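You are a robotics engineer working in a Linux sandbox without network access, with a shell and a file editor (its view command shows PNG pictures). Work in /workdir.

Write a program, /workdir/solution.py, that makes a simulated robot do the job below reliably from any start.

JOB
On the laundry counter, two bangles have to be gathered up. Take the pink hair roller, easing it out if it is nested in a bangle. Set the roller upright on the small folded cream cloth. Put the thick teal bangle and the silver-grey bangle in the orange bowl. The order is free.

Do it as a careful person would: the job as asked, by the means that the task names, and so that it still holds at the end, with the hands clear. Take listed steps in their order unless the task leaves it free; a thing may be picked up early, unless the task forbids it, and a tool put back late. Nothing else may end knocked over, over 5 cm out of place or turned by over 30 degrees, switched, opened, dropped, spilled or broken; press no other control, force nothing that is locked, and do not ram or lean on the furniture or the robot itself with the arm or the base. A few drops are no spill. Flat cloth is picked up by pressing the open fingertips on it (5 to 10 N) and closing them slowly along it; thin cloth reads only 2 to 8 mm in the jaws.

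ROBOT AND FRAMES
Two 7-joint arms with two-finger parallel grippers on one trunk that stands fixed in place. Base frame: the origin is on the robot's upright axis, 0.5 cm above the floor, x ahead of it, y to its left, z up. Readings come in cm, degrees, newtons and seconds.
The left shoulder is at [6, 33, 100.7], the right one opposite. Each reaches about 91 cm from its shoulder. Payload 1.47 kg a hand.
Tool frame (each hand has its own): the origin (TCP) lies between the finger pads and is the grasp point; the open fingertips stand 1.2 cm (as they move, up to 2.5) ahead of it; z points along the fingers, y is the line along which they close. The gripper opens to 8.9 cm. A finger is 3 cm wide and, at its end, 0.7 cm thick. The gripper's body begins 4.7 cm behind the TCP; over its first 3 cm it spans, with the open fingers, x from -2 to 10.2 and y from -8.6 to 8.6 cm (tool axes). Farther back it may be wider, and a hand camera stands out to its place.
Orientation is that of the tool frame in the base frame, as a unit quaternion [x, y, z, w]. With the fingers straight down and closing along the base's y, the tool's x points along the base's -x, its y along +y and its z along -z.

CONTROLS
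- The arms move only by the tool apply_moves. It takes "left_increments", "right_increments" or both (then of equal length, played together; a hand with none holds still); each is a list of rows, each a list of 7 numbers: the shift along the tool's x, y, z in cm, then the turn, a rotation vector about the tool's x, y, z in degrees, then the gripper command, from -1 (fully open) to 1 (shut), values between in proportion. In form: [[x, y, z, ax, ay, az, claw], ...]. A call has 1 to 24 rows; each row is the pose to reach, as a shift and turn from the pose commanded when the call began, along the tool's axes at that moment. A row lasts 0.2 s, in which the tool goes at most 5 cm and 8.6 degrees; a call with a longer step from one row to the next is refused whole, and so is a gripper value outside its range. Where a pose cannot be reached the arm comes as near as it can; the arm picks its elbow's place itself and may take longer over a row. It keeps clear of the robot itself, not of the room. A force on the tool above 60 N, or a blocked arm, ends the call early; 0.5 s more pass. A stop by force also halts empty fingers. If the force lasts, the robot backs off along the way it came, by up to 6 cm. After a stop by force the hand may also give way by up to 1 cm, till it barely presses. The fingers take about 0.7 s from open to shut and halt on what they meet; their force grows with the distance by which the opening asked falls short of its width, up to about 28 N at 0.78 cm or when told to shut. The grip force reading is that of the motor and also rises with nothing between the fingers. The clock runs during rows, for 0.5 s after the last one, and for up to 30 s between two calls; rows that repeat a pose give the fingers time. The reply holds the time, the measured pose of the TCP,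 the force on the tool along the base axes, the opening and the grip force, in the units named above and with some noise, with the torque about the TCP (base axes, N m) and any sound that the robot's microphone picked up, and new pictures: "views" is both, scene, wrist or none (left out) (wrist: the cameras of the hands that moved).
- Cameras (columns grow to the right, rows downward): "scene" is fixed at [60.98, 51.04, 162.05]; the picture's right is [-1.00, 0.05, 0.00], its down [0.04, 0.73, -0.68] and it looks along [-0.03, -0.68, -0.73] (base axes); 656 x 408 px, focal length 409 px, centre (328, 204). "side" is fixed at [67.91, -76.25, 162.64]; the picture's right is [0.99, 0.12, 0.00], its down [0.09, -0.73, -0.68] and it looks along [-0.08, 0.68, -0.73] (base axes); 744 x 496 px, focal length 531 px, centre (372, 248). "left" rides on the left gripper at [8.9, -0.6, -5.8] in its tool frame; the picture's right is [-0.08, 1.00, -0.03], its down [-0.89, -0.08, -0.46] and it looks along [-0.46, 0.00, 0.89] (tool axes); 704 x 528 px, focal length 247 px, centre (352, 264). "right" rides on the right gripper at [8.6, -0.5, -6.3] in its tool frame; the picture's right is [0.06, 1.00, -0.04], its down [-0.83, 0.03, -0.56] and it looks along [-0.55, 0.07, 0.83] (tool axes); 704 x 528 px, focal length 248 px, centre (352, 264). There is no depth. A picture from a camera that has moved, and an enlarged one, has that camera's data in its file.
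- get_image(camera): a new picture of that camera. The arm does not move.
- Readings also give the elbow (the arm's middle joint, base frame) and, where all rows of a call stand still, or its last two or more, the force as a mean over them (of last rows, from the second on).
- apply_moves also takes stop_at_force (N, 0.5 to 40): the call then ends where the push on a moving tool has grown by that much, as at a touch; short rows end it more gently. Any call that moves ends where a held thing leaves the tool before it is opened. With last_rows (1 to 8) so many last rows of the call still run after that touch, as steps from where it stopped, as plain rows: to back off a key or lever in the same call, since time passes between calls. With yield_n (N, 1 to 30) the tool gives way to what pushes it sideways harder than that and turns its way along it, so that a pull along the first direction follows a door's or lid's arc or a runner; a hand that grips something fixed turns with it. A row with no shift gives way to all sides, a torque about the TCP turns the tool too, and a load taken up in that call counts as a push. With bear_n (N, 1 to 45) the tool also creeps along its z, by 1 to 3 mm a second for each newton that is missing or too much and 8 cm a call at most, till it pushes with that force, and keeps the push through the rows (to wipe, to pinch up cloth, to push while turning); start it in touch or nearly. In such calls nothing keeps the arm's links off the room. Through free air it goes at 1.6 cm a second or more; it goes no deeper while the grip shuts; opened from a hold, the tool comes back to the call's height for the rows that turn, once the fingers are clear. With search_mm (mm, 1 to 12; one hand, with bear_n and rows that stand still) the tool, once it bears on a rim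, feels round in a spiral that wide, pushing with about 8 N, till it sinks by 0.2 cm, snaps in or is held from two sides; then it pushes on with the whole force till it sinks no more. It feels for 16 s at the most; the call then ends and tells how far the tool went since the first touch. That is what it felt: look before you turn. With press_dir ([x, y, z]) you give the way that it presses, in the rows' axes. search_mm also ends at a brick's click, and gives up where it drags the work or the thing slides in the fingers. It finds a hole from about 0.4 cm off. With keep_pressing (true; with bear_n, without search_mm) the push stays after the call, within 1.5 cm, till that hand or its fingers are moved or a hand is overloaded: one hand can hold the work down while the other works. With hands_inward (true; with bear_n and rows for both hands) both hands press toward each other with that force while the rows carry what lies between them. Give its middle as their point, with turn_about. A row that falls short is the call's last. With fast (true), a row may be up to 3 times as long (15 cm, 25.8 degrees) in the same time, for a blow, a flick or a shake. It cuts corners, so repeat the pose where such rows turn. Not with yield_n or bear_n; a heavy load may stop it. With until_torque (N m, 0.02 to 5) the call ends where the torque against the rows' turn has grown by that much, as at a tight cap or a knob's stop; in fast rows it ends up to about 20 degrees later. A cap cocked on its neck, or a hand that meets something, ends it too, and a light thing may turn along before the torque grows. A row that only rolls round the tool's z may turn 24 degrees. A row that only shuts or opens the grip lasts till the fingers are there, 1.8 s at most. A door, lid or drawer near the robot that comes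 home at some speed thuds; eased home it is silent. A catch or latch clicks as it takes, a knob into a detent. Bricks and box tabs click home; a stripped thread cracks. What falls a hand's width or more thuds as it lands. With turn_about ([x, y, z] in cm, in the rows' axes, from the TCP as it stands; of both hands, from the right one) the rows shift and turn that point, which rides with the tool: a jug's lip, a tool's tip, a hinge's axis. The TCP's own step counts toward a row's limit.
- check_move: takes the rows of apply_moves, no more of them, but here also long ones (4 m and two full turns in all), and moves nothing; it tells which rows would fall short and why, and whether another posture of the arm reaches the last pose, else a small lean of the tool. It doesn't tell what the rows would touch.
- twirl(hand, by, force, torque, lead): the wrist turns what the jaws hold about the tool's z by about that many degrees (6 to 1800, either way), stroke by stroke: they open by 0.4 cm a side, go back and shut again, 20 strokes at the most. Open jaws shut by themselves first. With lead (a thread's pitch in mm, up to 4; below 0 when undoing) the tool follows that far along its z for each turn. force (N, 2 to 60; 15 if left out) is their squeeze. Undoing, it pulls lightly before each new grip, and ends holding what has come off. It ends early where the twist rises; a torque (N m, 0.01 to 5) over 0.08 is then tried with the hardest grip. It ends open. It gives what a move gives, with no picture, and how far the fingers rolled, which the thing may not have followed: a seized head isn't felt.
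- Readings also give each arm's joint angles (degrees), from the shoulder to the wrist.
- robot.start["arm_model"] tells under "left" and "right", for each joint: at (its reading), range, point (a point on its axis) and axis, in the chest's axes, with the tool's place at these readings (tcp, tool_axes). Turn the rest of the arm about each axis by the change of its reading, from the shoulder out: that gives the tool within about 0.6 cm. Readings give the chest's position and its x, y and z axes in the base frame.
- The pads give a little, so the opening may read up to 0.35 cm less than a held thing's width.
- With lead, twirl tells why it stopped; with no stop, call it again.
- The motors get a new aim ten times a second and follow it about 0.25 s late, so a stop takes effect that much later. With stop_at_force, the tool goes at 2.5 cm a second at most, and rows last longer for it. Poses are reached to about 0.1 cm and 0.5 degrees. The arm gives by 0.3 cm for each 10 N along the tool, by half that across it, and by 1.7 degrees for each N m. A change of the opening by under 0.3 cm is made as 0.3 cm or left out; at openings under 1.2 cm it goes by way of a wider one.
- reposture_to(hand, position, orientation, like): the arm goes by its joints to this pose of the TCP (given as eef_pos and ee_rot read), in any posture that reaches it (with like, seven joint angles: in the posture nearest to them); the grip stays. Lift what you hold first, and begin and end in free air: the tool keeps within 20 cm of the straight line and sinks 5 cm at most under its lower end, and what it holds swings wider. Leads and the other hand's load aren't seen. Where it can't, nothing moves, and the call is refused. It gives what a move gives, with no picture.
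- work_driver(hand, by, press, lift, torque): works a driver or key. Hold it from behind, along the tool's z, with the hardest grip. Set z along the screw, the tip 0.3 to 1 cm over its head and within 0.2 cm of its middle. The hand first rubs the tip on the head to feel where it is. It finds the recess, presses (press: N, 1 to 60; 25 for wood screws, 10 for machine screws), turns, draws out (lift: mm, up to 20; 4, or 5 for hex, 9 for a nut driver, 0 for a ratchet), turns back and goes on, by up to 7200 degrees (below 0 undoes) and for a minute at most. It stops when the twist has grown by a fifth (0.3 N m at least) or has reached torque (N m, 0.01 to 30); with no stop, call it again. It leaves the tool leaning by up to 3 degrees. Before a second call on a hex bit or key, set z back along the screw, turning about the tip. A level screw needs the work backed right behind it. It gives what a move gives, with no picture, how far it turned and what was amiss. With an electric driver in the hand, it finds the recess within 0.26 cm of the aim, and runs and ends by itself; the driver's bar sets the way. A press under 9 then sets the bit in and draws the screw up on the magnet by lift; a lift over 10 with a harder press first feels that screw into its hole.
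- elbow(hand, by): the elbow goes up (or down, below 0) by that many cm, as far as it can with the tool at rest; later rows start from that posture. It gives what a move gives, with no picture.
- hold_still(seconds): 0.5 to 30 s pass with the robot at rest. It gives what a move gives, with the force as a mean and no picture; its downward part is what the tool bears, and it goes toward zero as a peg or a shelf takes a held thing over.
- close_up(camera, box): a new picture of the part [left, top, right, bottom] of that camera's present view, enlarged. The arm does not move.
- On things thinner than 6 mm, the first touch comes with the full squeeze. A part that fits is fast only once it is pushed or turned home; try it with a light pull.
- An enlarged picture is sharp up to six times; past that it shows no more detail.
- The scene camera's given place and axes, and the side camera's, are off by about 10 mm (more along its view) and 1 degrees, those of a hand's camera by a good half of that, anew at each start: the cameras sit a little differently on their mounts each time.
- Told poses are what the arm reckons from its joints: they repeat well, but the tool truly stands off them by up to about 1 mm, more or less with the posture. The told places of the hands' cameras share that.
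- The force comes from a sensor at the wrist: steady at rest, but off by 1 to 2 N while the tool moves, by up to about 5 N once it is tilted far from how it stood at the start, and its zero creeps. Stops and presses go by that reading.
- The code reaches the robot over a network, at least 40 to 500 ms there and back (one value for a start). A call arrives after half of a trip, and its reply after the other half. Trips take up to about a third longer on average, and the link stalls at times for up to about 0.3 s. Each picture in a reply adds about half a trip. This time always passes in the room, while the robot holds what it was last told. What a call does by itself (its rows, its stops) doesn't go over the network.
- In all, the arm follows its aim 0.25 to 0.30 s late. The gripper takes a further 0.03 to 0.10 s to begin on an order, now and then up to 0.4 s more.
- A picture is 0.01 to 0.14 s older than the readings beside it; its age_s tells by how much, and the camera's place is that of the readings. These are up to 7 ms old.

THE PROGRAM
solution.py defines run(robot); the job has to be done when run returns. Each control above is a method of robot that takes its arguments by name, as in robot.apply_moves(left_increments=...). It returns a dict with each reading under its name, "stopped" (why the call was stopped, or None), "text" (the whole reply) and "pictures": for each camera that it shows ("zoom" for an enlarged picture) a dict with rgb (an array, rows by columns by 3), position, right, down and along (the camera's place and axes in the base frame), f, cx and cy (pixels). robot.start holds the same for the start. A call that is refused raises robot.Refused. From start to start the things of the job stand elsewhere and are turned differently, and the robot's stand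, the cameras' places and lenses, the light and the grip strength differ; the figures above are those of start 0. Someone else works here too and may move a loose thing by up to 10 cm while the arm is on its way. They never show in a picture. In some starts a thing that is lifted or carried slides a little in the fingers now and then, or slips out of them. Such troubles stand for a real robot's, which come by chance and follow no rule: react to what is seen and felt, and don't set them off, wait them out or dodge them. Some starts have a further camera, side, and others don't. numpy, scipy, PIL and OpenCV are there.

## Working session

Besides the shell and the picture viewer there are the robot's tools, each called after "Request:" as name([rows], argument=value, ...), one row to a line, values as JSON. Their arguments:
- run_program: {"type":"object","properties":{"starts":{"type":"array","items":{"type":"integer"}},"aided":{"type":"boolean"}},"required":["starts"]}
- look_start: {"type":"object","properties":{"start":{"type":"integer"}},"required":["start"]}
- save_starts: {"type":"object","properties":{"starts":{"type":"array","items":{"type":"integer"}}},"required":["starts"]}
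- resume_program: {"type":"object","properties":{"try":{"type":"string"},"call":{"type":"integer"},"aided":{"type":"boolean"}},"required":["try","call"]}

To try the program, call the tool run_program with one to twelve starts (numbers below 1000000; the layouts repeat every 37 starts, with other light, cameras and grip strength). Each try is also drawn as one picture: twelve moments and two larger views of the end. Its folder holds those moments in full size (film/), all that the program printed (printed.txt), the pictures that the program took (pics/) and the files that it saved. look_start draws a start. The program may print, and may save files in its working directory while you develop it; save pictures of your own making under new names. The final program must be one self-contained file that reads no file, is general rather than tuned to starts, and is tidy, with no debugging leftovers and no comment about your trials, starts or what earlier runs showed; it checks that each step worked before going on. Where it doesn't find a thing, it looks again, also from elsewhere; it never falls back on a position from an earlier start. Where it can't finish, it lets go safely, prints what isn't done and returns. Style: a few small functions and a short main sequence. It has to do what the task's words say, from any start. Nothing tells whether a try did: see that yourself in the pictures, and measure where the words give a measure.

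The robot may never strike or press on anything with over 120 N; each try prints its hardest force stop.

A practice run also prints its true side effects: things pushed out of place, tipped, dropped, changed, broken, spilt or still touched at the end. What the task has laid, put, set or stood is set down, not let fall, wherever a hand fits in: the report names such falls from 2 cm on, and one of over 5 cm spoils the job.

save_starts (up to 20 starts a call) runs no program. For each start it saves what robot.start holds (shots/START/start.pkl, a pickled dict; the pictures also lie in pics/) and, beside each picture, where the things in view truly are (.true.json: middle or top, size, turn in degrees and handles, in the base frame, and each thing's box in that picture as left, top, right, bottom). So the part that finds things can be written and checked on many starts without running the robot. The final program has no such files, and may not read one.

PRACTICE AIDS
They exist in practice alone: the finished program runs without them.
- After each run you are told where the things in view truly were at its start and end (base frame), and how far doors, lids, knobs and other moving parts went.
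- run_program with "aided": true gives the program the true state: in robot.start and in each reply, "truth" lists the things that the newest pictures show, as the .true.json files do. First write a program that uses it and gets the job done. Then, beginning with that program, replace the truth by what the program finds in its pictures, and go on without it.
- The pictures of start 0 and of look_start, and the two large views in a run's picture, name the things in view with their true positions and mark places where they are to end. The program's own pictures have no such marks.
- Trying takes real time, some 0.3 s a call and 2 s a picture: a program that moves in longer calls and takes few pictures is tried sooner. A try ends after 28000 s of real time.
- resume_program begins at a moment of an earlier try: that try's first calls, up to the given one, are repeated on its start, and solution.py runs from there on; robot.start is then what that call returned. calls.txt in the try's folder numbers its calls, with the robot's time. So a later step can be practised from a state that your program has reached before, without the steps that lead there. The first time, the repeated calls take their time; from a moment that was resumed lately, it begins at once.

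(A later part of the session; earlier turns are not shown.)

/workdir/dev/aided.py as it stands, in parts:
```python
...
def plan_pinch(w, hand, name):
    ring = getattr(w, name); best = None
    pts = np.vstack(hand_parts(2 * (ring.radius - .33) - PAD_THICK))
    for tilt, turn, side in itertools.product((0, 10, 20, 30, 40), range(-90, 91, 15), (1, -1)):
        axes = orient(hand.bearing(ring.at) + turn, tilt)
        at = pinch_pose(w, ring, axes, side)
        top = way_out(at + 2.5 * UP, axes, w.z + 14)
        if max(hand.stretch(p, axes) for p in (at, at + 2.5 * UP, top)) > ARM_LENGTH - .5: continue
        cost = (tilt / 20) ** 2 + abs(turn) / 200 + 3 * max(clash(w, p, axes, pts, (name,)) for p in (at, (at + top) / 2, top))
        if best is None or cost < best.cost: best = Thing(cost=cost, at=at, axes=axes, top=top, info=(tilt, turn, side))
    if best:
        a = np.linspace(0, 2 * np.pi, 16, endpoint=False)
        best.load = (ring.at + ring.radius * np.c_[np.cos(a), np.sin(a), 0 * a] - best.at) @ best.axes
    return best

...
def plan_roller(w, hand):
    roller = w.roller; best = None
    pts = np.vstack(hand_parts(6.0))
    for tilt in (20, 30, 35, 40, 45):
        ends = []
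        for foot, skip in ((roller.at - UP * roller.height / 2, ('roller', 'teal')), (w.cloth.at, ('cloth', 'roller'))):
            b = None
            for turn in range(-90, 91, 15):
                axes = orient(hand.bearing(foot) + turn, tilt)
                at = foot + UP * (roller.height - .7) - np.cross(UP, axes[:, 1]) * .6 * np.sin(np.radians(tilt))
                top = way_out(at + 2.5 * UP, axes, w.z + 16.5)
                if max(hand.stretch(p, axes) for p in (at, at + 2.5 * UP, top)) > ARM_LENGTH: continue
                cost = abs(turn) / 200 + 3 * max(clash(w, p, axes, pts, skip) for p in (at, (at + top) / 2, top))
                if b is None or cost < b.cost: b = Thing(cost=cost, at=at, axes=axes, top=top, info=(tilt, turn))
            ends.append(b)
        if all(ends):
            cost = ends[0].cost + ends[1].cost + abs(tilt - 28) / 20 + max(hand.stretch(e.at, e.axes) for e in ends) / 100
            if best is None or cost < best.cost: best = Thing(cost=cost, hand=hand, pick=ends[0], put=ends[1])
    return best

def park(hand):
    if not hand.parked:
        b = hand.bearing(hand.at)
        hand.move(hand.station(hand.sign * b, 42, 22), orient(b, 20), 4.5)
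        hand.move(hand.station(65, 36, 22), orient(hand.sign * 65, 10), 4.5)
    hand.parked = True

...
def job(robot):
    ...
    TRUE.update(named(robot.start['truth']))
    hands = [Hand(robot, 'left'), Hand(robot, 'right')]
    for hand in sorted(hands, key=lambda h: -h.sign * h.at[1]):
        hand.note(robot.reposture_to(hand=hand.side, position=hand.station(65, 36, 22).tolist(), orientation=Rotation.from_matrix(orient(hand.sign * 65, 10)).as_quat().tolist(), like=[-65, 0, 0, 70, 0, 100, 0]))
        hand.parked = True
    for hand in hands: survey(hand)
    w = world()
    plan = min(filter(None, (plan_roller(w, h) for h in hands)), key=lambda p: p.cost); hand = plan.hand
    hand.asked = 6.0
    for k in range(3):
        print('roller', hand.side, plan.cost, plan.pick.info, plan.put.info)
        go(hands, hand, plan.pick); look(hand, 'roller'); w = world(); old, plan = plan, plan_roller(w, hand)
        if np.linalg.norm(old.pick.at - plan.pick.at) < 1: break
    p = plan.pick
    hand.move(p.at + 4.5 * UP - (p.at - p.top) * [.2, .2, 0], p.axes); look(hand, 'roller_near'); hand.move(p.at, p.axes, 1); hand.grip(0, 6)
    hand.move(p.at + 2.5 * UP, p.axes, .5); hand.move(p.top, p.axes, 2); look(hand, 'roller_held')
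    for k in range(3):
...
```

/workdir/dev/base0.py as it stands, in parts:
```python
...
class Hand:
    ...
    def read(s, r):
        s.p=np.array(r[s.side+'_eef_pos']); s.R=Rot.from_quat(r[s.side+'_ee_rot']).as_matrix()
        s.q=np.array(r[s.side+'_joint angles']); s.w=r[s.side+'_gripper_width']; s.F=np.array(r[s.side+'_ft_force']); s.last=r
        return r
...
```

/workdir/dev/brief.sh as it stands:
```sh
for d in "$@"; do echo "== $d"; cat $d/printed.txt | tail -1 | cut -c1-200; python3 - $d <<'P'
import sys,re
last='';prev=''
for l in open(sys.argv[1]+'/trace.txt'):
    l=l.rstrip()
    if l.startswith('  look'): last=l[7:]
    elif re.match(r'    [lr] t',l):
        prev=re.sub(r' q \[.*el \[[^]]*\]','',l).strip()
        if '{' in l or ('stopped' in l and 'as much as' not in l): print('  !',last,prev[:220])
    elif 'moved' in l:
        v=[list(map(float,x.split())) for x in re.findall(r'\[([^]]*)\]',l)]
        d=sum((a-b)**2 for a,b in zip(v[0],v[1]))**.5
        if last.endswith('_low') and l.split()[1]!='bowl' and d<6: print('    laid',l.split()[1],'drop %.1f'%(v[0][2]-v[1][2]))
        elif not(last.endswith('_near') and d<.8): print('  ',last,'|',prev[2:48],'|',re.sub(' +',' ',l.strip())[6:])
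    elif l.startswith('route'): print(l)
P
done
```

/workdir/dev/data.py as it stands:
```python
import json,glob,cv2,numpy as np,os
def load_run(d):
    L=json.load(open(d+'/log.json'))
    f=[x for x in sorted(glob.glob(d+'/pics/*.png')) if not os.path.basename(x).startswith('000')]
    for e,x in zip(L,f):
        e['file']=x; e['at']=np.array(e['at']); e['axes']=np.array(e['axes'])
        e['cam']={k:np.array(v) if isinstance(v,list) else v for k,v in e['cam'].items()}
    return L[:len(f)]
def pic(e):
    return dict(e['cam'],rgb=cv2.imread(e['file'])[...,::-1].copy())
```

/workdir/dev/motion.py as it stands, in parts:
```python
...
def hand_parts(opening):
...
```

```bash
cd /workdir
sed -n '/^teal/,$p' runs/006_start7/trace.txt | sed 's/ q \[.*el \[[^]]*\]//' | grep -v look | cut -c1-130 | awk 'NR<=14 || NR>=19' | head -40
```

```text
teal left 0.0 (0, 0, 1) 8.83 (52, 0, 15, 6.7, 4.2) 0.5
teal right 1.0 (20, 0, 1) 1.5 (28, 20, 30, 1.2, 0.4) 2.3
    l t 78.7 [ 48.03  32.12 122.86] w 6.05 gf 0.0 F [-1.0, 0.5, 0.8]  
    l t 82.1 [ 21.39  65.63 122.88] w 6.05 gf 0.1 F [-0.1, 0.1, 0.2]  
    r t 86.6 [ 39.04  -7.29 105.8 ] w 4.88 gf 0.0 F [-0.3, -0.4, 0.0]  
    r t 89.4 [ 60.9    9.95 104.85] w 4.88 gf 0.1 F [0.3, 0.2, 0.1]  
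    r t 91.2 [62.16 10.83 95.84] w 4.88 gf 0.1 F [0.1, -0.1, 0.0]  
pinch [62.14 10.79 93.83] touch expected 93.62563039754666
    r t 95.4 [62.15 10.83 93.64] w 4.88 gf 0.1 F [-0.4, -0.2, 0.7] stopped in row 17 (right hand): the force on the tool changed b
    r t 97.1 [62.15 10.8  93.97] w 4.88 gf 0.1 F [0.4, 0.0, -0.1]  
    r t 100.2 [62.15 10.87 94.15] w 1.76 gf 27.5 F [-0.3, 0.1, 3.1]  
    r t 101.6 [62.12 10.82 96.19] w 1.61 gf 27.6 F [-0.2, -0.1, -0.3]  
      moved teal [64.1  8.8 91.8] -> [63.9  8.4 93.7] tilt 7 in tool [-0.4  2.8  2.3] -> [-0.8  3.   2.4]
    r t 103.2 [ 60.84   9.92 104.92] w 1.61 gf 28.0 F [0.1, 0.0, -0.3]  
    r t 113.0 [ 82.77 -11.77  95.95] w 1.52 gf 27.6 F [0.0, -0.4, -0.2]  
    r t 114.9 [ 82.79 -11.8   96.  ] w 2.68 gf 0.1 F [0.0, -0.4, 0.2]  
      moved teal [ 83.3 -14.   92.9] -> [ 83.2 -14.2  92.1] tilt 0 in tool [-0.8  2.9  2.3] -> [-1.3  3.3  3. ]
    r t 116.5 [ 82.03 -12.17  98.9 ] w 2.68 gf 0.0 F [0.0, -0.3, 0.1]  
    r t 118.1 [ 80.62 -13.18 106.11] w 2.68 gf 0.0 F [0.1, 0.0, 0.6]  
silver right 1.0 (20, 0, -1) 1.22 (28, -20, -30, 1.0, 0.2) 1.8
    r t 122.9 [ 77.6  -32.83 105.14] w 4.75 gf 0.0 F [0.1, -0.1, 0.3]  
    r t 125.4 [ 79.02 -32.91  95.86] w 4.75 gf 0.1 F [0.1, 0.1, 0.4]  
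pinch [ 79.09 -32.83  93.86] touch expected 93.67128889717254
    r t 129.9 [ 79.11 -32.88  93.68] w 4.8 gf 0.0 F [-0.1, -0.5, 1.1] stopped in row 19 (right hand): the force on the tool change
    r t 130.7 [ 79.11 -32.79  93.94] w 4.75 gf 0.1 F [-0.4, 0.2, 0.4]  
    r t 133.7 [ 79.13 -32.84  93.95] w 1.17 gf 24.8 F [0.1, -0.2, 0.4]  
      moved silver [ 79.  -30.1  91.5] -> [ 79.2 -29.9  91.5] tilt 1 in tool [-0.8 -2.7  2.3] -> [-0.7 -2.9  2.4]
    r t 135.1 [ 79.11 -32.78  96.37] w 1.17 gf 24.9 F [-0.1, -0.2, 0.2]  
    r t 136.7 [ 77.51 -32.81 105.06] w 1.08 gf 22.8 F [0.2, -0.4, -0.1]  
      load planned [-0.79 -2.73  2.22]
    r t 138.9 [ 81.15 -15.43 106.  ] w 1.03 gf 21.8 F [0.3, 0.0, 0.0]  
    r t 140.7 [ 82.94 -15.64  98.82] w 1.03 gf 22.9 F [-0.3, -0.4, 0.4]  
lay [ 83.7  -15.66  95.75] 0.0
    r t 146.1 [ 83.68 -15.65  95.89] w 1.03 gf 22.1 F [0.3, -0.4, 1.1] stopped in row 22 (right hand): the force on the tool chang
      moved teal [ 83.2 -14.2  92.1] -> [ 83.6 -14.3  92.1] tilt 0 in tool [-1.9 -2.8  6. ] -> [-1.  -2.1  3.2]
      moved silver [ 82.6 -13.4  95.6] -> [ 83.2 -13.4  93.3] tilt 2 in tool [-0.7 -2.9  2.6] -> [-0.5 -2.8  1.9]
    r t 147.8 [ 83.67 -15.64  95.86] w 2.24 gf 0.2 F [0.1, 0.2, 0.6]  
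    r t 149.4 [ 82.92 -15.51  98.84] w 2.24 gf 0.0 F [0.1, -0.1, -0.2]  
    r t 150.8 [ 81.12 -15.52 106.12] w 2.24 gf 0.1 F [0.6, -0.1, 0.5]  
    r t 152.5 [ 70.31 -18.04 110.98] w 2.24 gf 0.0 F [-0.3, -0.3, 0.5]  
```

```bash
cd /workdir/dev; python3 - <<'E'
s=open('aided.py').read()
s=s.replace("itertools.product((0, 10, 20, 30, 40), range(-90, 91, 15), (1, -1))","itertools.product((0, 30, 35, 40, 45, 50, 55), range(-90, 91, 10), (1, -1))")
s=s.replace("for tilt in (20, 30, 35, 40, 45):","for tilt in range(20, 66, 5):").replace("for turn in range(-90, 91, 15):","for turn in range(-90, 91, 5):")
s=s.replace("hand_parts(6.0)","hand_parts(5.2)").replace("hand.asked = 6.0","hand.asked = 5.2")
s=s.rstrip()+"; park(hand); robot.get_image(camera='scene')\n"
open('aided.py','w').write(s)
E
cat motion.py aided.py > ../solution.py
```

```text
(no output)
```

Request:
run_program(starts=[53,1027,1029,1031,1034,1023,1024,1025,1022,1018,1013,1030], aided=true)

```text
start 53: the program ran to its end; ended at 64 s after 32 calls; force stops 0; side effects: drip bowl is still touched; picture: runs/007_start53/film.png
truly, at the start (base frame, cm): hair roller middle [89.1, 15.1, 83.5], turned -151.0 degrees; polishing cloth middle [75.3, 26.1, 81.3], turned 96.0 degrees; bangle middle [89.1, 15.1, 81.4], turned -151.0 degrees; drip bowl middle [82.4, 5.0, 84.9], turned 107.0 degrees; bangle middle [71.4, -21.2, 81.2], turned 171.0 degrees
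truly, at the end (base frame, cm): hair roller middle [89.1, 15.1, 83.5], turned -151.0 degrees; polishing cloth middle [75.3, 26.1, 81.3], turned 96.0 degrees; bangle middle [89.1, 15.1, 81.4], turned -151.0 degrees; drip bowl middle [82.1, 4.6, 85.3], turned 108.0 degrees; bangle middle [71.4, -21.2, 81.2], turned 171.0 degrees; lint roller middle [97.2, 24.2, 83.1], turned -89.0 degrees; hand steamer middle [100.1, -8.0, 93.2], turned -32.0 degrees; pair of sports socks middle [98.2, 42.6, 83.1], turned -123.0 degrees; tumble dryer water tank middle [64.2, 22.5, 70.4], slid to 0.0 (shut 0.0, open 18.5); hand steamer steam switch middle [100.4, -6.3, 106.3], slid to 0.0 (shut 0.0, open 1.3); tumble dryer program dial middle [57.9, 4.9, 71.1], turned to -0.0 degrees (shut 0.0, open 315.0); pair of sports socks middle [94.3, 53.2, 83.1], turned -113.0 degrees; flannel middle [71.7, 51.0, 81.0], its own corners [[83.4, 64.3, 81.0], [59.3, 62.8, 81.0], [60.5, 38.4, 81.0], [84.6, 40.0, 81.0]], 100% lying open
truly, parts that move: hand steamer steam switch slides from 0 (shut) to 13 (open) mm: 0 at the start, 0 to 0 on the way, 0 at the end; tumble dryer water tank slides from 0 (shut) to 185 (open) mm: 0 at the start, 0 to 0 on the way, 0 at the end; tumble dryer program dial turns from 0 (shut) to 315 (open) degrees: -0 at the start, -0 to -0 on the way, -0 at the end
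Traceback (most recent call last):
  File "solution.py", line 91, in move
    raise Trouble(f"the {self.side} hand fell short ({stopped or 'out of reach'})")
<run_path>.Trouble: the left hand fell short (out of reach)

start 1027: the program ran to its end; ended at 155 s after 87 calls; force stops 0; side effects: none; picture: runs/007_start1027/film.png
truly, at the start (base frame, cm): hair roller middle [42.8, 32.3, 99.1], turned 148.0 degrees; polishing cloth middle [57.9, 59.9, 96.5], turned 132.0 degrees; bangle middle [42.5, 32.3, 96.6], turned 138.0 degrees; drip bowl middle [84.7, 54.2, 100.7], turned 124.0 degrees; bangle middle [71.6, 29.3, 96.4], turned -120.0 degrees
truly, at the end (base frame, cm): hair roller middle [57.9, 59.9, 100.4], turned 176.0 degrees; polishing cloth middle [57.9, 59.9, 96.5], turned 132.0 degrees; bangle middle [85.5, 53.2, 97.0], turned 95.0 degrees; drip bowl middle [84.7, 54.3, 100.7], turned 124.0 degrees; bangle middle [86.2, 56.4, 97.8], turned -170.0 degrees; flannel middle [8.8, 90.8, 96.1], its own corners [[7.4, 111.3, 96.1], [-11.2, 90.3, 96.1], [9.8, 71.2, 96.1], [28.4, 92.2, 96.1]], 100% lying open; tumble dryer water tank middle [25.9, 61.0, 83.8], slid to 0.0 (shut 0.0, open 21.6)
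truly, parts that move: tumble dryer water tank slides from 0 (shut) to 216 (open) mm: 0 at the start, 0 to 0 on the way, 0 at the end; tumble dryer power button slides from 0 (shut) to 2 (open) mm: -0 at the start, -0 to -0 on the way, -0 at the end; tumble dryer program dial turns from 0 (shut) to 315 (open) degrees: -0 at the start, -0 to -0 on the way, -0 at the end; tumble dryer start button slides from 0 (shut) to 2 (open) mm: -0 at the start, -0 to -0 on the way, -0 at the end; washing machine soap drawer slides from 0 (shut) to 216 (open) mm: 0 at the start, 0 to 0 on the way, 0 at the end; washing machine program dial turns from 0 (shut) to 315 (open) degrees: -0 at the start, -0 to -0 on the way, -0 at the end

start 1029: the program ran to its end; ended at 183 s after 90 calls; force stops 0; side effects: none; picture: runs/007_start1029/film.png
truly, at the start (base frame, cm): hair roller middle [68.1, -4.3, 85.5], turned 104.0 degrees; polishing cloth middle [75.4, 16.1, 83.2], turned -134.0 degrees; bangle middle [68.1, -4.3, 83.3], turned 104.0 degrees; drip bowl middle [84.0, -30.7, 86.9], turned -5.0 degrees; bangle middle [83.5, -13.6, 83.1], turned 1.0 degrees
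truly, at the end (base frame, cm): hair roller middle [75.5, 16.0, 86.6], turned 121.0 degrees; polishing cloth middle [75.4, 16.1, 83.2], turned -134.0 degrees; bangle middle [85.1, -29.7, 83.7], turned 103.0 degrees; drip bowl middle [84.0, -30.7, 86.9], turned -5.0 degrees; bangle middle [84.1, -32.8, 84.4], turned -14.0 degrees
truly, parts that move: hand steamer steam switch slides from 0 (shut) to 13 (open) mm: 0 at the start, 0 to 0 on the way, 0 at the end

start 1031: the program ran to its end; ended at 168 s after 90 calls; force stops 0; side effects: none; picture: runs/007_start1031/film.png
truly, at the start (base frame, cm): hair roller middle [59.9, 15.6, 86.8], turned -122.0 degrees; polishing cloth middle [77.2, 15.5, 84.5], turned 170.0 degrees; bangle middle [59.9, 15.6, 84.6], turned -122.0 degrees; drip bowl middle [81.8, -23.6, 88.2], turned -150.0 degrees; bangle middle [67.2, -21.7, 84.4], turned -113.0 degrees
truly, at the end (base frame, cm): hair roller middle [77.6, 15.4, 87.9], turned -114.0 degrees; polishing cloth middle [77.2, 15.4, 84.5], turned 170.0 degrees; bangle middle [81.2, -24.1, 84.9], turned 159.0 degrees; drip bowl middle [81.8, -23.5, 88.2], turned -150.0 degrees; bangle middle [81.8, -21.1, 85.7], turned -162.0 degrees
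truly, parts that move: hand steamer steam switch slides from 0 (shut) to 13 (open) mm: 0 at the start, 0 to 0 on the way, 0 at the end; stain spray trigger turns from 0 (shut) to 20 (open) degrees: -0 at the start, -0 to -0 on the way, -0 at the end

start 1034: the program ran to its end; ended at 169 s after 87 calls; force stops 0; side effects: none; picture: runs/007_start1034/film.png
truly, at the start (base frame, cm): hair roller middle [70.4, -3.8, 96.2], turned 163.0 degrees; polishing cloth middle [82.9, -24.2, 93.7], turned -60.0 degrees; bangle middle [70.9, -3.6, 93.8], turned 167.0 degrees; drip bowl middle [82.9, -51.8, 97.9], turned -155.0 degrees; bangle middle [66.4, -38.5, 93.6], turned 136.0 degrees; stain brush middle [45.2, -48.3, 94.9], turned -135.0 degrees
truly, at the end (base frame, cm): hair roller middle [82.8, -24.2, 97.5], turned 142.0 degrees; polishing cloth middle [82.9, -24.2, 93.7], turned -60.0 degrees; bangle middle [83.3, -53.3, 94.2], turned 107.0 degrees; drip bowl middle [82.9, -51.8, 97.9], turned -155.0 degrees; bangle middle [85.6, -51.5, 95.1], turned 86.0 degrees; laundry capsule middle [17.9, -62.5, 94.0], turned -176.0 degrees; laundry capsule middle [27.0, -65.9, 94.0], turned 145.0 degrees; laundry capsule middle [13.4, -69.1, 94.0], turned -175.0 degrees; laundry capsule middle [18.5, -75.4, 94.0], turned 165.0 degrees; sponge middle [36.9, -59.2, 94.8]; measuring jug middle [36.0, -87.6, 100.8], turned -138.0 degrees; stain spray trigger middle [59.1, -68.8, 112.3], turned to -0.0 degrees (shut 0.0, open 20.0); stain brush middle [45.2, -48.3, 94.9], turned -135.0 degrees; stain spray middle [58.9, -65.5, 105.0], turned 93.0 degrees
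truly, parts that move: stain spray trigger turns from 0 (shut) to 20 (open) degrees: -0 at the start, -0 to -0 on the way, -0 at the end; hand steamer steam switch slides from 0 (shut) to 15 (open) mm: 0 at the start, 0 to 0 on the way, 0 at the end; washing machine soap drawer slides from 0 (shut) to 214 (open) mm: 0 at the start, 0 to 0 on the way, 0 at the end; tumble dryer power button slides from 0 (shut) to 2 (open) mm: -0 at the start, -0 to -0 on the way, -0 at the end; washing machine program dial turns from 0 (shut) to 315 (open) degrees: -0 at the start, -0 to -0 on the way, -0 at the end; tumble dryer program dial turns from 0 (shut) to 315 (open) degrees: -0 at the start, -0 to -0 on the way, -0 at the end; tumble dryer water tank slides from 0 (shut) to 214 (open) mm: 0 at the start, 0 to 0 on the way, 0 at the end

start 1023: the program ran to its end; ended at 153 s after 87 calls; force stops 0; side effects: none; picture: runs/007_start1023/film.png
truly, at the start (base frame, cm): hair roller middle [32.2, 50.4, 93.5], turned -22.0 degrees; polishing cloth middle [30.8, 69.2, 91.1], turned 143.0 degrees; bangle middle [32.0, 50.3, 91.2], turned -26.0 degrees; drip bowl middle [67.3, 64.9, 95.1], turned 142.0 degrees; bangle middle [72.0, 39.4, 91.0], turned -67.0 degrees
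truly, at the end (base frame, cm): hair roller middle [30.8, 69.3, 94.8], turned 0.0 degrees; polishing cloth middle [30.8, 69.2, 91.1], turned 143.0 degrees; bangle middle [68.1, 63.3, 91.6], turned -60.0 degrees; drip bowl middle [67.3, 64.9, 95.1], turned 142.0 degrees; bangle middle [66.7, 66.8, 92.3], turned -6.0 degrees; flannel middle [13.2, 86.5, 90.7], its own corners [[12.0, 106.1, 90.7], [-5.9, 86.1, 90.7], [14.1, 67.7, 90.7], [32.0, 87.7, 90.7]], 100% lying open
truly, parts that move: hand steamer steam switch slides from 0 (shut) to 14 (open) mm: 0 at the start, 0 to 0 on the way, 0 at the end; tumble dryer program dial turns from 0 (shut) to 315 (open) degrees: -0 at the start, -0 to -0 on the way, -0 at the end; tumble dryer power button slides from 0 (shut) to 2 (open) mm: -0 at the start, -0 to -0 on the way, -0 at the end; tumble dryer start button slides from 0 (shut) to 2 (open) mm: -0 at the start, -0 to -0 on the way, -0 at the end; tumble dryer water tank slides from 0 (shut) to 206 (open) mm: 0 at the start, 0 to 0 on the way, 0 at the end; laundry chest duster drawer slides from 0 (shut) to 406 (open) mm: 0 at the start, 0 to 0 on the way, 0 at the end; washing machine soap drawer slides from 0 (shut) to 206 (open) mm: 0 at the start, 0 to 0 on the way, 0 at the end

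start 1024: the program ran to its end; ended at 158 s after 90 calls; force stops 0; side effects: none; picture: runs/007_start1024/film.png
truly, at the start (base frame, cm): hair roller middle [59.5, -26.2, 87.2], turned -159.0 degrees; polishing cloth middle [72.6, 11.5, 84.9], turned -59.0 degrees; bangle middle [59.5, -26.2, 85.0], turned -159.0 degrees; drip bowl middle [85.2, -30.6, 88.7], turned -93.0 degrees; bangle middle [77.0, -46.4, 84.8], turned 65.0 degrees; stain brush middle [62.5, -54.7, 86.0], turned -61.0 degrees
truly, at the end (base frame, cm): hair roller middle [72.7, 11.4, 88.4], turned -128.0 degrees; polishing cloth middle [72.6, 11.5, 84.9], turned -59.0 degrees; bangle middle [85.7, -31.4, 85.4], turned 154.0 degrees; drip bowl middle [85.2, -30.6, 88.7], turned -93.0 degrees; bangle middle [84.6, -32.5, 86.5], turned 56.0 degrees
truly, parts that move: hand steamer steam switch slides from 0 (shut) to 14 (open) mm: 0 at the start, 0 to 0 on the way, 0 at the end; stain spray trigger turns from 0 (shut) to 20 (open) degrees: -0 at the start, -0 to -0 on the way, -0 at the end

start 1025: the program ran to its end; ended at 165 s after 90 calls; force stops 0; side effects: none; picture: runs/007_start1025/film.png
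truly, at the start (base frame, cm): hair roller middle [63.2, 14.8, 87.3], turned -143.0 degrees; polishing cloth middle [89.2, 10.5, 85.0], turned -10.0 degrees; bangle middle [63.2, 14.8, 85.1], turned -143.0 degrees; drip bowl middle [80.2, -19.5, 88.8], turned -106.0 degrees; bangle middle [65.0, -11.6, 84.9], turned 34.0 degrees
truly, at the end (base frame, cm): hair roller middle [89.3, 10.5, 88.4], turned -140.0 degrees; polishing cloth middle [89.2, 10.5, 85.0], turned -10.0 degrees; bangle middle [81.3, -20.1, 85.5], turned -178.0 degrees; drip bowl middle [80.2, -19.5, 88.8], turned -106.0 degrees; bangle middle [78.2, -19.2, 86.1], turned -65.0 degrees
truly, parts that move: hand steamer steam switch slides from 0 (shut) to 13 (open) mm: 0 at the start, 0 to 0 on the way, 0 at the end

start 1022: the program ran to its end; ended at 179 s after 87 calls; force stops 0; side effects: none; picture: runs/007_start1022/film.png
truly, at the start (base frame, cm): hair roller middle [50.7, 1.9, 88.1], turned -99.0 degrees; polishing cloth middle [63.7, 32.4, 85.7], turned 139.0 degrees; bangle middle [50.7, 1.9, 85.8], turned -99.0 degrees; drip bowl middle [87.5, 4.1, 89.5], turned 33.0 degrees; bangle middle [65.6, -12.9, 85.6], turned -69.0 degrees
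truly, at the end (base frame, cm): hair roller middle [63.7, 32.4, 89.2], turned -64.0 degrees; polishing cloth middle [63.8, 32.4, 85.7], turned 139.0 degrees; bangle middle [88.8, 4.9, 86.2], turned -107.0 degrees; drip bowl middle [87.5, 4.0, 89.5], turned 33.0 degrees; bangle middle [87.2, 1.9, 86.9], turned -42.0 degrees
truly, parts that move: stain spray trigger turns from 0 (shut) to 20 (open) degrees: -0 at the start, -0 to -0 on the way, -0 at the end; tumble dryer water tank slides from 0 (shut) to 194 (open) mm: 0 at the start, 0 to 0 on the way, 0 at the end; laundry chest duster drawer slides from 0 (shut) to 381 (open) mm: 68.6 at the start, 68.6 to 68.6 on the way, 68.6 at the end; hand steamer steam switch slides from 0 (shut) to 14 (open) mm: 0 at the start, 0 to 0 on the way, 0 at the end

start 1018: the program ran to its end; ended at 168 s after 87 calls; force stops 0; side effects: none; picture: runs/007_start1018/film.png
truly, at the start (base frame, cm): hair roller middle [53.1, -22.9, 94.3], turned -159.0 degrees; polishing cloth middle [85.9, -0.6, 91.8], turned 96.0 degrees; bangle middle [52.6, -22.7, 91.9], turned -173.0 degrees; drip bowl middle [82.4, -26.7, 95.9], turned -48.0 degrees; bangle middle [57.0, -34.4, 91.7], turned -78.0 degrees
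truly, at the end (base frame, cm): hair roller middle [85.8, -0.7, 95.6], turned -149.0 degrees; polishing cloth middle [85.9, -0.6, 91.8], turned 96.0 degrees; bangle middle [82.1, -27.3, 92.3], turned 135.0 degrees; drip bowl middle [82.4, -26.7, 95.9], turned -48.0 degrees; bangle middle [82.1, -28.9, 93.5], turned -85.0 degrees
truly, parts that move: tumble dryer water tank slides from 0 (shut) to 208 (open) mm: 0 at the start, 0 to 0 on the way, 0 at the end; tumble dryer program dial turns from 0 (shut) to 315 (open) degrees: -0 at the start, -0 to -0 on the way, -0 at the end; tumble dryer start button slides from 0 (shut) to 2 (open) mm: -0 at the start, -0 to -0 on the way, -0 at the end; tumble dryer power button slides from 0 (shut) to 2 (open) mm: -0 at the start, -0 to -0 on the way, -0 at the end; hand steamer steam switch slides from 0 (shut) to 15 (open) mm: 0 at the start, 0 to 0 on the way, 0 at the end

start 1013: the program ran to its end; ended at 178 s after 90 calls; force stops 0; side effects: jewellery was dropped, not set down; bangle was let fall 12 cm into its place; picture: runs/007_start1013/film.png
truly, at the start (base frame, cm): hair roller middle [53.9, -2.8, 95.5], turned -40.0 degrees; polishing cloth middle [75.3, 11.8, 93.0], turned -25.0 degrees; bangle middle [53.7, -2.3, 93.1], turned -53.0 degrees; drip bowl middle [57.0, -20.8, 97.2], turned 174.0 degrees; bangle middle [50.6, -39.1, 92.9], turned 11.0 degrees; tumble dryer water tank middle [59.3, 7.5, 80.7], slid to 0.0 (shut 0.0, open 21.0); tumble dryer program dial middle [48.5, -10.6, 81.5], turned to -0.0 degrees (shut 0.0, open 315.0)
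truly, at the end (base frame, cm): hair roller middle [75.2, 11.8, 96.8], turned -23.0 degrees; polishing cloth middle [75.3, 11.8, 93.0], turned -25.0 degrees; bangle middle [57.2, -23.0, 93.6], turned -108.0 degrees; drip bowl middle [57.0, -20.8, 97.2], turned 174.0 degrees; bangle middle [55.2, -21.1, 94.4], turned -103.0 degrees; stain brush middle [50.4, -63.4, 94.2], turned -138.0 degrees
truly, parts that move: tumble dryer water tank slides from 0 (shut) to 210 (open) mm: 0 at the start, 0 to 0 on the way, 0 at the end; tumble dryer program dial turns from 0 (shut) to 315 (open) degrees: -0 at the start, -0 to -0 on the way, -0 at the end; hand steamer steam switch slides from 0 (shut) to 15 (open) mm: 0 at the start, 0 to 0 on the way, 0 at the end; laundry chest duster drawer slides from 0 (shut) to 414 (open) mm: 69.7 at the start, 69.7 to 69.7 on the way, 69.7 at the end

start 1030: the program ran to its end; ended at 160 s after 87 calls; force stops 0; side effects: jewellery is still touched; picture: runs/007_start1030/film.png
truly, at the start (base frame, cm): hair roller middle [53.5, -13.9, 94.2], turned 168.0 degrees; polishing cloth middle [56.1, 0.6, 91.7], turned -106.0 degrees; bangle middle [53.0, -13.9, 91.8], turned 177.0 degrees; drip bowl middle [78.5, -3.2, 95.7], turned 20.0 degrees; bangle middle [53.6, -25.4, 91.6], turned 125.0 degrees
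truly, at the end (base frame, cm): hair roller middle [56.1, 0.5, 95.4], turned -180.0 degrees; polishing cloth middle [56.1, 0.6, 91.7], turned -106.0 degrees; bangle middle [18.9, -67.2, 120.9], turned 92.0 degrees; drip bowl middle [78.5, -3.2, 95.7], turned 20.0 degrees; bangle middle [53.6, -25.4, 91.6], turned 125.0 degrees; sponge middle [49.2, -82.5, 92.7]
truly, parts that move: tumble dryer water tank slides from 0 (shut) to 207 (open) mm: 0 at the start, 0 to 0 on the way, 0 at the end; stain spray trigger turns from 0 (shut) to 20 (open) degrees: -0 at the start, -0 to -0 on the way, -0 at the end; hand steamer steam switch slides from 0 (shut) to 15 (open) mm: 0 at the start, 0 to 0 on the way, 0 at the end
```

```bash
cd /workdir; bash dev/brief.sh runs/007* | grep -v '^$' | grep -v "laid.* 0\.[0-9]" | cut -c1-200
```

```text
== runs/007_start1013
   silver_done | t 172.5 [ 43.28 -23.55 112.31] w 2.27 gf 0.0 F | teal [ 56. -22.8 93.6] -> [ 57.2 -23. 93.6] tilt 0 in tool [-2. 2.7 12.5] -> [-5.5 2.9 22.5]
   silver_done | t 172.5 [ 43.28 -23.55 112.31] w 2.27 gf 0.0 F | silver [ 56.5 -23.3 104.2] -> [ 55.2 -21.1 94.4] tilt 160 in tool [-0. 3.1 2.1] -> [-5.8 0.6 20.8]
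== runs/007_start1018
   roller_near | t 68.5 [ 49.22 -23.7  107.73] w 3.23 gf 28.0 F | roller [ 53. -22.9 96.8] -> [ 49.5 -23.7 105.1] tilt 0 in tool [-1.5 -0. 1.9] -> [-1.7 0.1 2.1]
   roller_held | t 73.5 [ 82.79  -2.06 107.68] w 3.23 gf 27.3 F | roller [ 49.5 -23.7 105.1] -> [ 83.1 -2. 104.8] tilt 0 in tool [-1.7 0.1 2.1] -> [-1.8 0.1 2.3]
   cloth | t 80.0 [85.54 -0.78 98.79] w 3.23 gf 28.7 F [- | roller [85.8 -0.6 97.7] -> [85.8 -0.7 95.6] tilt 0 in tool [-1.8 0. 2.3] -> [-2.1 0. 2.5]
    laid teal drop 1.3
    laid silver drop 1.0
== runs/007_start1022
   roller_held | t 77.2 [ 61.23  32.45 101.75] w 3.0 gf 28.2 F  | roller [48.7 3.2 99.4] -> [61.5 32.4 99.1] tilt 0 in tool [-0.9 0. 2.1] -> [-1.1 0. 2.4]
   cloth | t 84.3 [63.49 32.44 92.17] w 3.0 gf 28.2 F [0. | roller [63.7 32.3 91.2] -> [63.8 32.4 89.2] tilt 0 in tool [-1.1 -0. 2.4] -> [-1.2 0. 2.7]
    laid teal drop 1.1
    laid teal drop 2.8
    laid silver drop 2.2
== runs/007_start1023
== runs/007_start1024
    laid teal drop 1.2
   bowl | t 146.3 [ 85.55 -30.04  89.03] w 0.96 gf 21.8  | silver [ 84.3 -32.3 88.3] -> [ 84.8 -32.3 86.8] tilt 10 in tool [-1.3 2.6 2.3] -> [-1. 2.6 1.7]
== runs/007_start1025
== runs/007_start1027
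    laid teal drop 2.0
    laid silver drop 1.5
== runs/007_start1029
== runs/007_start1030
   teal_done | t 122.5 [ 53.21 -22.74 104.94] w 4.72 gf 0.0 F | teal [ 76.3 -5.4 103.7] -> [ 53.8 -26.7 103.2] tilt 2 in tool [0. 3. 1.9] -> [-0.1 4. 1.7]
   silver_near | t 131.1 [ 53.21 -22.7   94.85] w 2.04 gf 28.2  | teal [ 53.8 -26.5 92.8] -> [ 53.6 -25.2 92.8] tilt 0 in tool [0. 3.9 2. ] -> [-0. 2.5 2. ]
== runs/007_start1031
    laid silver drop 1.3
== runs/007_start1034
   survey | t 31.9 [ 53.03 -50.09 125.66] w 8.88 gf 0.1 F  | laundry capsule [ 18.5 -75.4 94. ] -> [ 27. -65.9 94. ] tilt 0 in tool [-132. 57.1 5.3] -> [-40.5 17. 0.7]
   survey | t 50.2 [ 21.4  -65.61 122.68] w 8.88 gf 0.0 F  | laundry capsule [ 27. -65.9 94. ] -> [ 18.5 -75.4 94. ] tilt 0 in tool [-40.5 17. 0.7] -> [ 2.5 6.6 29.6]
   roller_near | t 70.5 [ 68.07  -4.92 109.43] w 3.33 gf 27.9 F | roller [70.3 -3.7 98.7] -> [ 68.3 -4.8 106.6] tilt 0 in tool [-1.1 -0.1 2.3] -> [-1.2 -0. 2.6]
   roller_held | t 73.3 [ 80.63 -24.26 109.47] w 3.33 gf 27.7 F | roller [ 68.3 -4.8 106.6] -> [ 80.9 -24.2 106.3] tilt 1 in tool [-1.2 -0. 2.6] -> [-1.4 -0. 2.9]
   bowl | t 153.4 [ 85.34 -51.35  98.86] w 1.68 gf 24.2  | teal [ 84.2 -53.2 94.2] -> [ 83.4 -53.3 94.2] tilt 0 in tool [-2.1 3.6 5.6] -> [-2. 3.9 3.2]
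    laid silver drop 1.2
   end | t 164.8 [ 47.01 -42.43 122.76] w 2.27 gf 0.0 F | laundry capsule [ 18.5 -75.4 94. ] -> [ 27. -65.9 94. ] tilt 0 in tool [ 2.5 6.6 29.6] -> [-23.2 27.3 22.2]
   end | t 168.1 [ 21.18 -65.61 122.7 ] w 2.27 gf 0.1 F | laundry capsule [ 27. -65.9 94. ] -> [ 18.5 -75.4 94. ] tilt 0 in tool [-23.2 27.3 22.2] -> [ 2.8 6.6 29.6]
== runs/007_start53
<run_path>.Trouble: the left hand fell short (out of reach)
```

```bash
cd /workdir; ls; ls dev runs; cat dev/motion.py
```

```text
dev
pics
runs
shots
solution.py
start0
dev:
aided.py
base0.py
brief.sh
calib0.py
common.py
data.py
handshape.py
m1.jpg
m2.jpg
m3.jpg
mont.py
motion.py
reach.py

runs:
003_start0
004_start0
005_start0
005_start22
005_start3
006_start1
006_start16
006_start18
006_start2
006_start34
006_start37
006_start4
006_start5
006_start6
006_start7
006_start8
006_start9
007_start1013
007_start1018
007_start1022
007_start1023
007_start1024
007_start1025
007_start1027
007_start1029
007_start1030
007_start1031
007_start1034
007_start53
import itertools
from types import SimpleNamespace as Thing

import cv2
import numpy as np
from scipy import ndimage
from scipy.optimize import least_squares
from scipy.spatial.transform import Rotation

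UP = np.array([0.0, 0.0, 1.0])
ARM_LENGTH = 64.5
WRIST_BACK, WRIST_ASIDE = 24.7, 7.6
PAD_HALF, PAD_THICK, FULL_OPEN = 1.55, 0.7, 8.9


class Trouble(Exception):
    pass


def orient(yaw, tilt, roll=0.0):
    return (Rotation.from_euler("ZYX", [yaw, -tilt, 180], degrees=True)
            * Rotation.from_euler("z", roll, degrees=True)).as_matrix()


def tip_ahead(opening):
    return np.sqrt(5.5 ** 2 - (opening / 2 - 0.9) ** 2) - 3.0


def edges(x, y, z):
    axes = [np.linspace(a, b, int((b - a) / 1.2) + 2) for a, b in (x, y, z)]
    points = np.array(list(itertools.product(*axes)))
    return points[sum(np.isin(points[:, i], axes[i][[0, -1]]).astype(int) for i in range(3)) > 1]


def hand_parts(opening):
    half, tip = opening / 2, tip_ahead(opening)
    knuckle = np.interp(opening, [0, 5, FULL_OPEN], [5.5, 7.5, 8.7]), -3.9 - 0.35 * opening
    finger = [edges((-PAD_HALF, PAD_HALF), (half, half + PAD_THICK), (tip - 4.2, tip)),
              edges((-0.85, 0.85), (half + PAD_THICK, half + 1.4), (tip - 4.5, tip - 0.8)),
              np.vstack([np.linspace([x, half + 2, tip - 4.5], [x / 2, *knuckle], 5) for x in (-1.4, 1.4)]
                        + [np.linspace([x, *knuckle], [x, 5.2, knuckle[1] - 2.2], 4) for x in (-0.7, 0.7)])]
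    outline = [(1, 0), (1, 0.5), (0.85, 0.92), (0.5, 1)]
    body = [(a * x * (1.85 - 0.13 * z), b * y * (4.6 if z > -5 else 5.2), z)
            for z in np.arange(-4.8, -16, -1.0) for x, y in outline for a in (1, -1) for b in (1, -1)]
    return (finger + [part * [1, -1, 1] for part in finger]
            + [np.array(body), edges((7.5, 11.5), (-2, 2), (-10.2, -6)), edges((-5.6, -3.2), (-1.6, 1.6), (-12.1, -8.4))])


class Hand:
    def __init__(self, robot, side):
        self.robot, self.side, self.sign = robot, side, 1 if side == "left" else -1
        start = robot.start
        self.shoulder = np.add(start["chest position"], start["arm_model"][side]["point"][1])
        self.asked = FULL_OPEN
        self.note(start)

    def note(self, reply):
        self.at = np.array(reply[self.side + "_eef_pos"])
        self.axes = Rotation.from_quat(reply[self.side + "_ee_rot"]).as_matrix()
        self.opening = reply[self.side + "_gripper_width"]
        s = self.side  #DBG
        print("   ", s[0], "t", reply["time"], self.at, "w", self.opening, "gf", reply[s + "_gripper_force"], "F", reply[s + "_ft_force"], "q", np.round(reply[s + "_joint angles"]).astype(int), "el", np.round(reply[s + "_elbow"]).astype(int), (reply["stopped"] or "")[:110], {k: v for k, v in reply.items() if not k.startswith(("left_", "right_", "chest", "t", "pictures", "stopped", "arm_model", "left joints", "right joints"))} or "")  #DBG
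        return reply["stopped"]

    def bearing(self, point):
        return np.degrees(np.arctan2(point[1] - self.shoulder[1], point[0] - self.shoulder[0]))

    def stretch(self, at, axes):
        arm = at - WRIST_BACK * axes[:, 2] - self.shoulder
        along = arm @ axes[:, 2]
        return np.hypot(along, np.sqrt((arm ** 2).sum(-1) - along ** 2) - WRIST_ASIDE)

    def play(self, rows, **options):
        return self.note(self.robot.apply_moves(**{self.side + "_increments": np.asarray(rows).tolist()}, **options))

    def glide(self, at, axes=None, step=3.0, **options):
        axes = self.axes if axes is None else axes
        for _ in range(4):
            shift = (at - self.at) @ self.axes
            turn = Rotation.from_matrix(self.axes.T @ axes).as_rotvec(degrees=True)
            count = int(max(np.linalg.norm(shift) / step, np.linalg.norm(turn) / 7.5)) + 1
            stopped = self.play([[*shift * k / count, *turn * k / count, 1 - 2 * self.asked / FULL_OPEN]
                                 for k in range(1, min(count, 24) + 1)], **options)
            if stopped or count <= 24:
                break
        return stopped

    def move(self, at, axes=None, step=3.0):
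        stopped = self.glide(at, axes, step)
        if stopped or np.linalg.norm(at - self.at) > 1.0:
            raise Trouble(f"the {self.side} hand fell short ({stopped or 'out of reach'})")

    def grip(self, opening, rows=4):
        widths = np.linspace(self.opening, opening, rows + 1)[1:].clip(0, FULL_OPEN)
        self.asked = opening
        self.play([[0, 0, 0, 0, 0, 0, 1 - 2 * w / FULL_OPEN] for w in [*widths, widths[-1]]])

    def station(self, bearing, distance, height):
        angle = np.radians(self.sign * bearing)
        return self.shoulder + [distance * np.cos(angle), distance * np.sin(angle), height]
```

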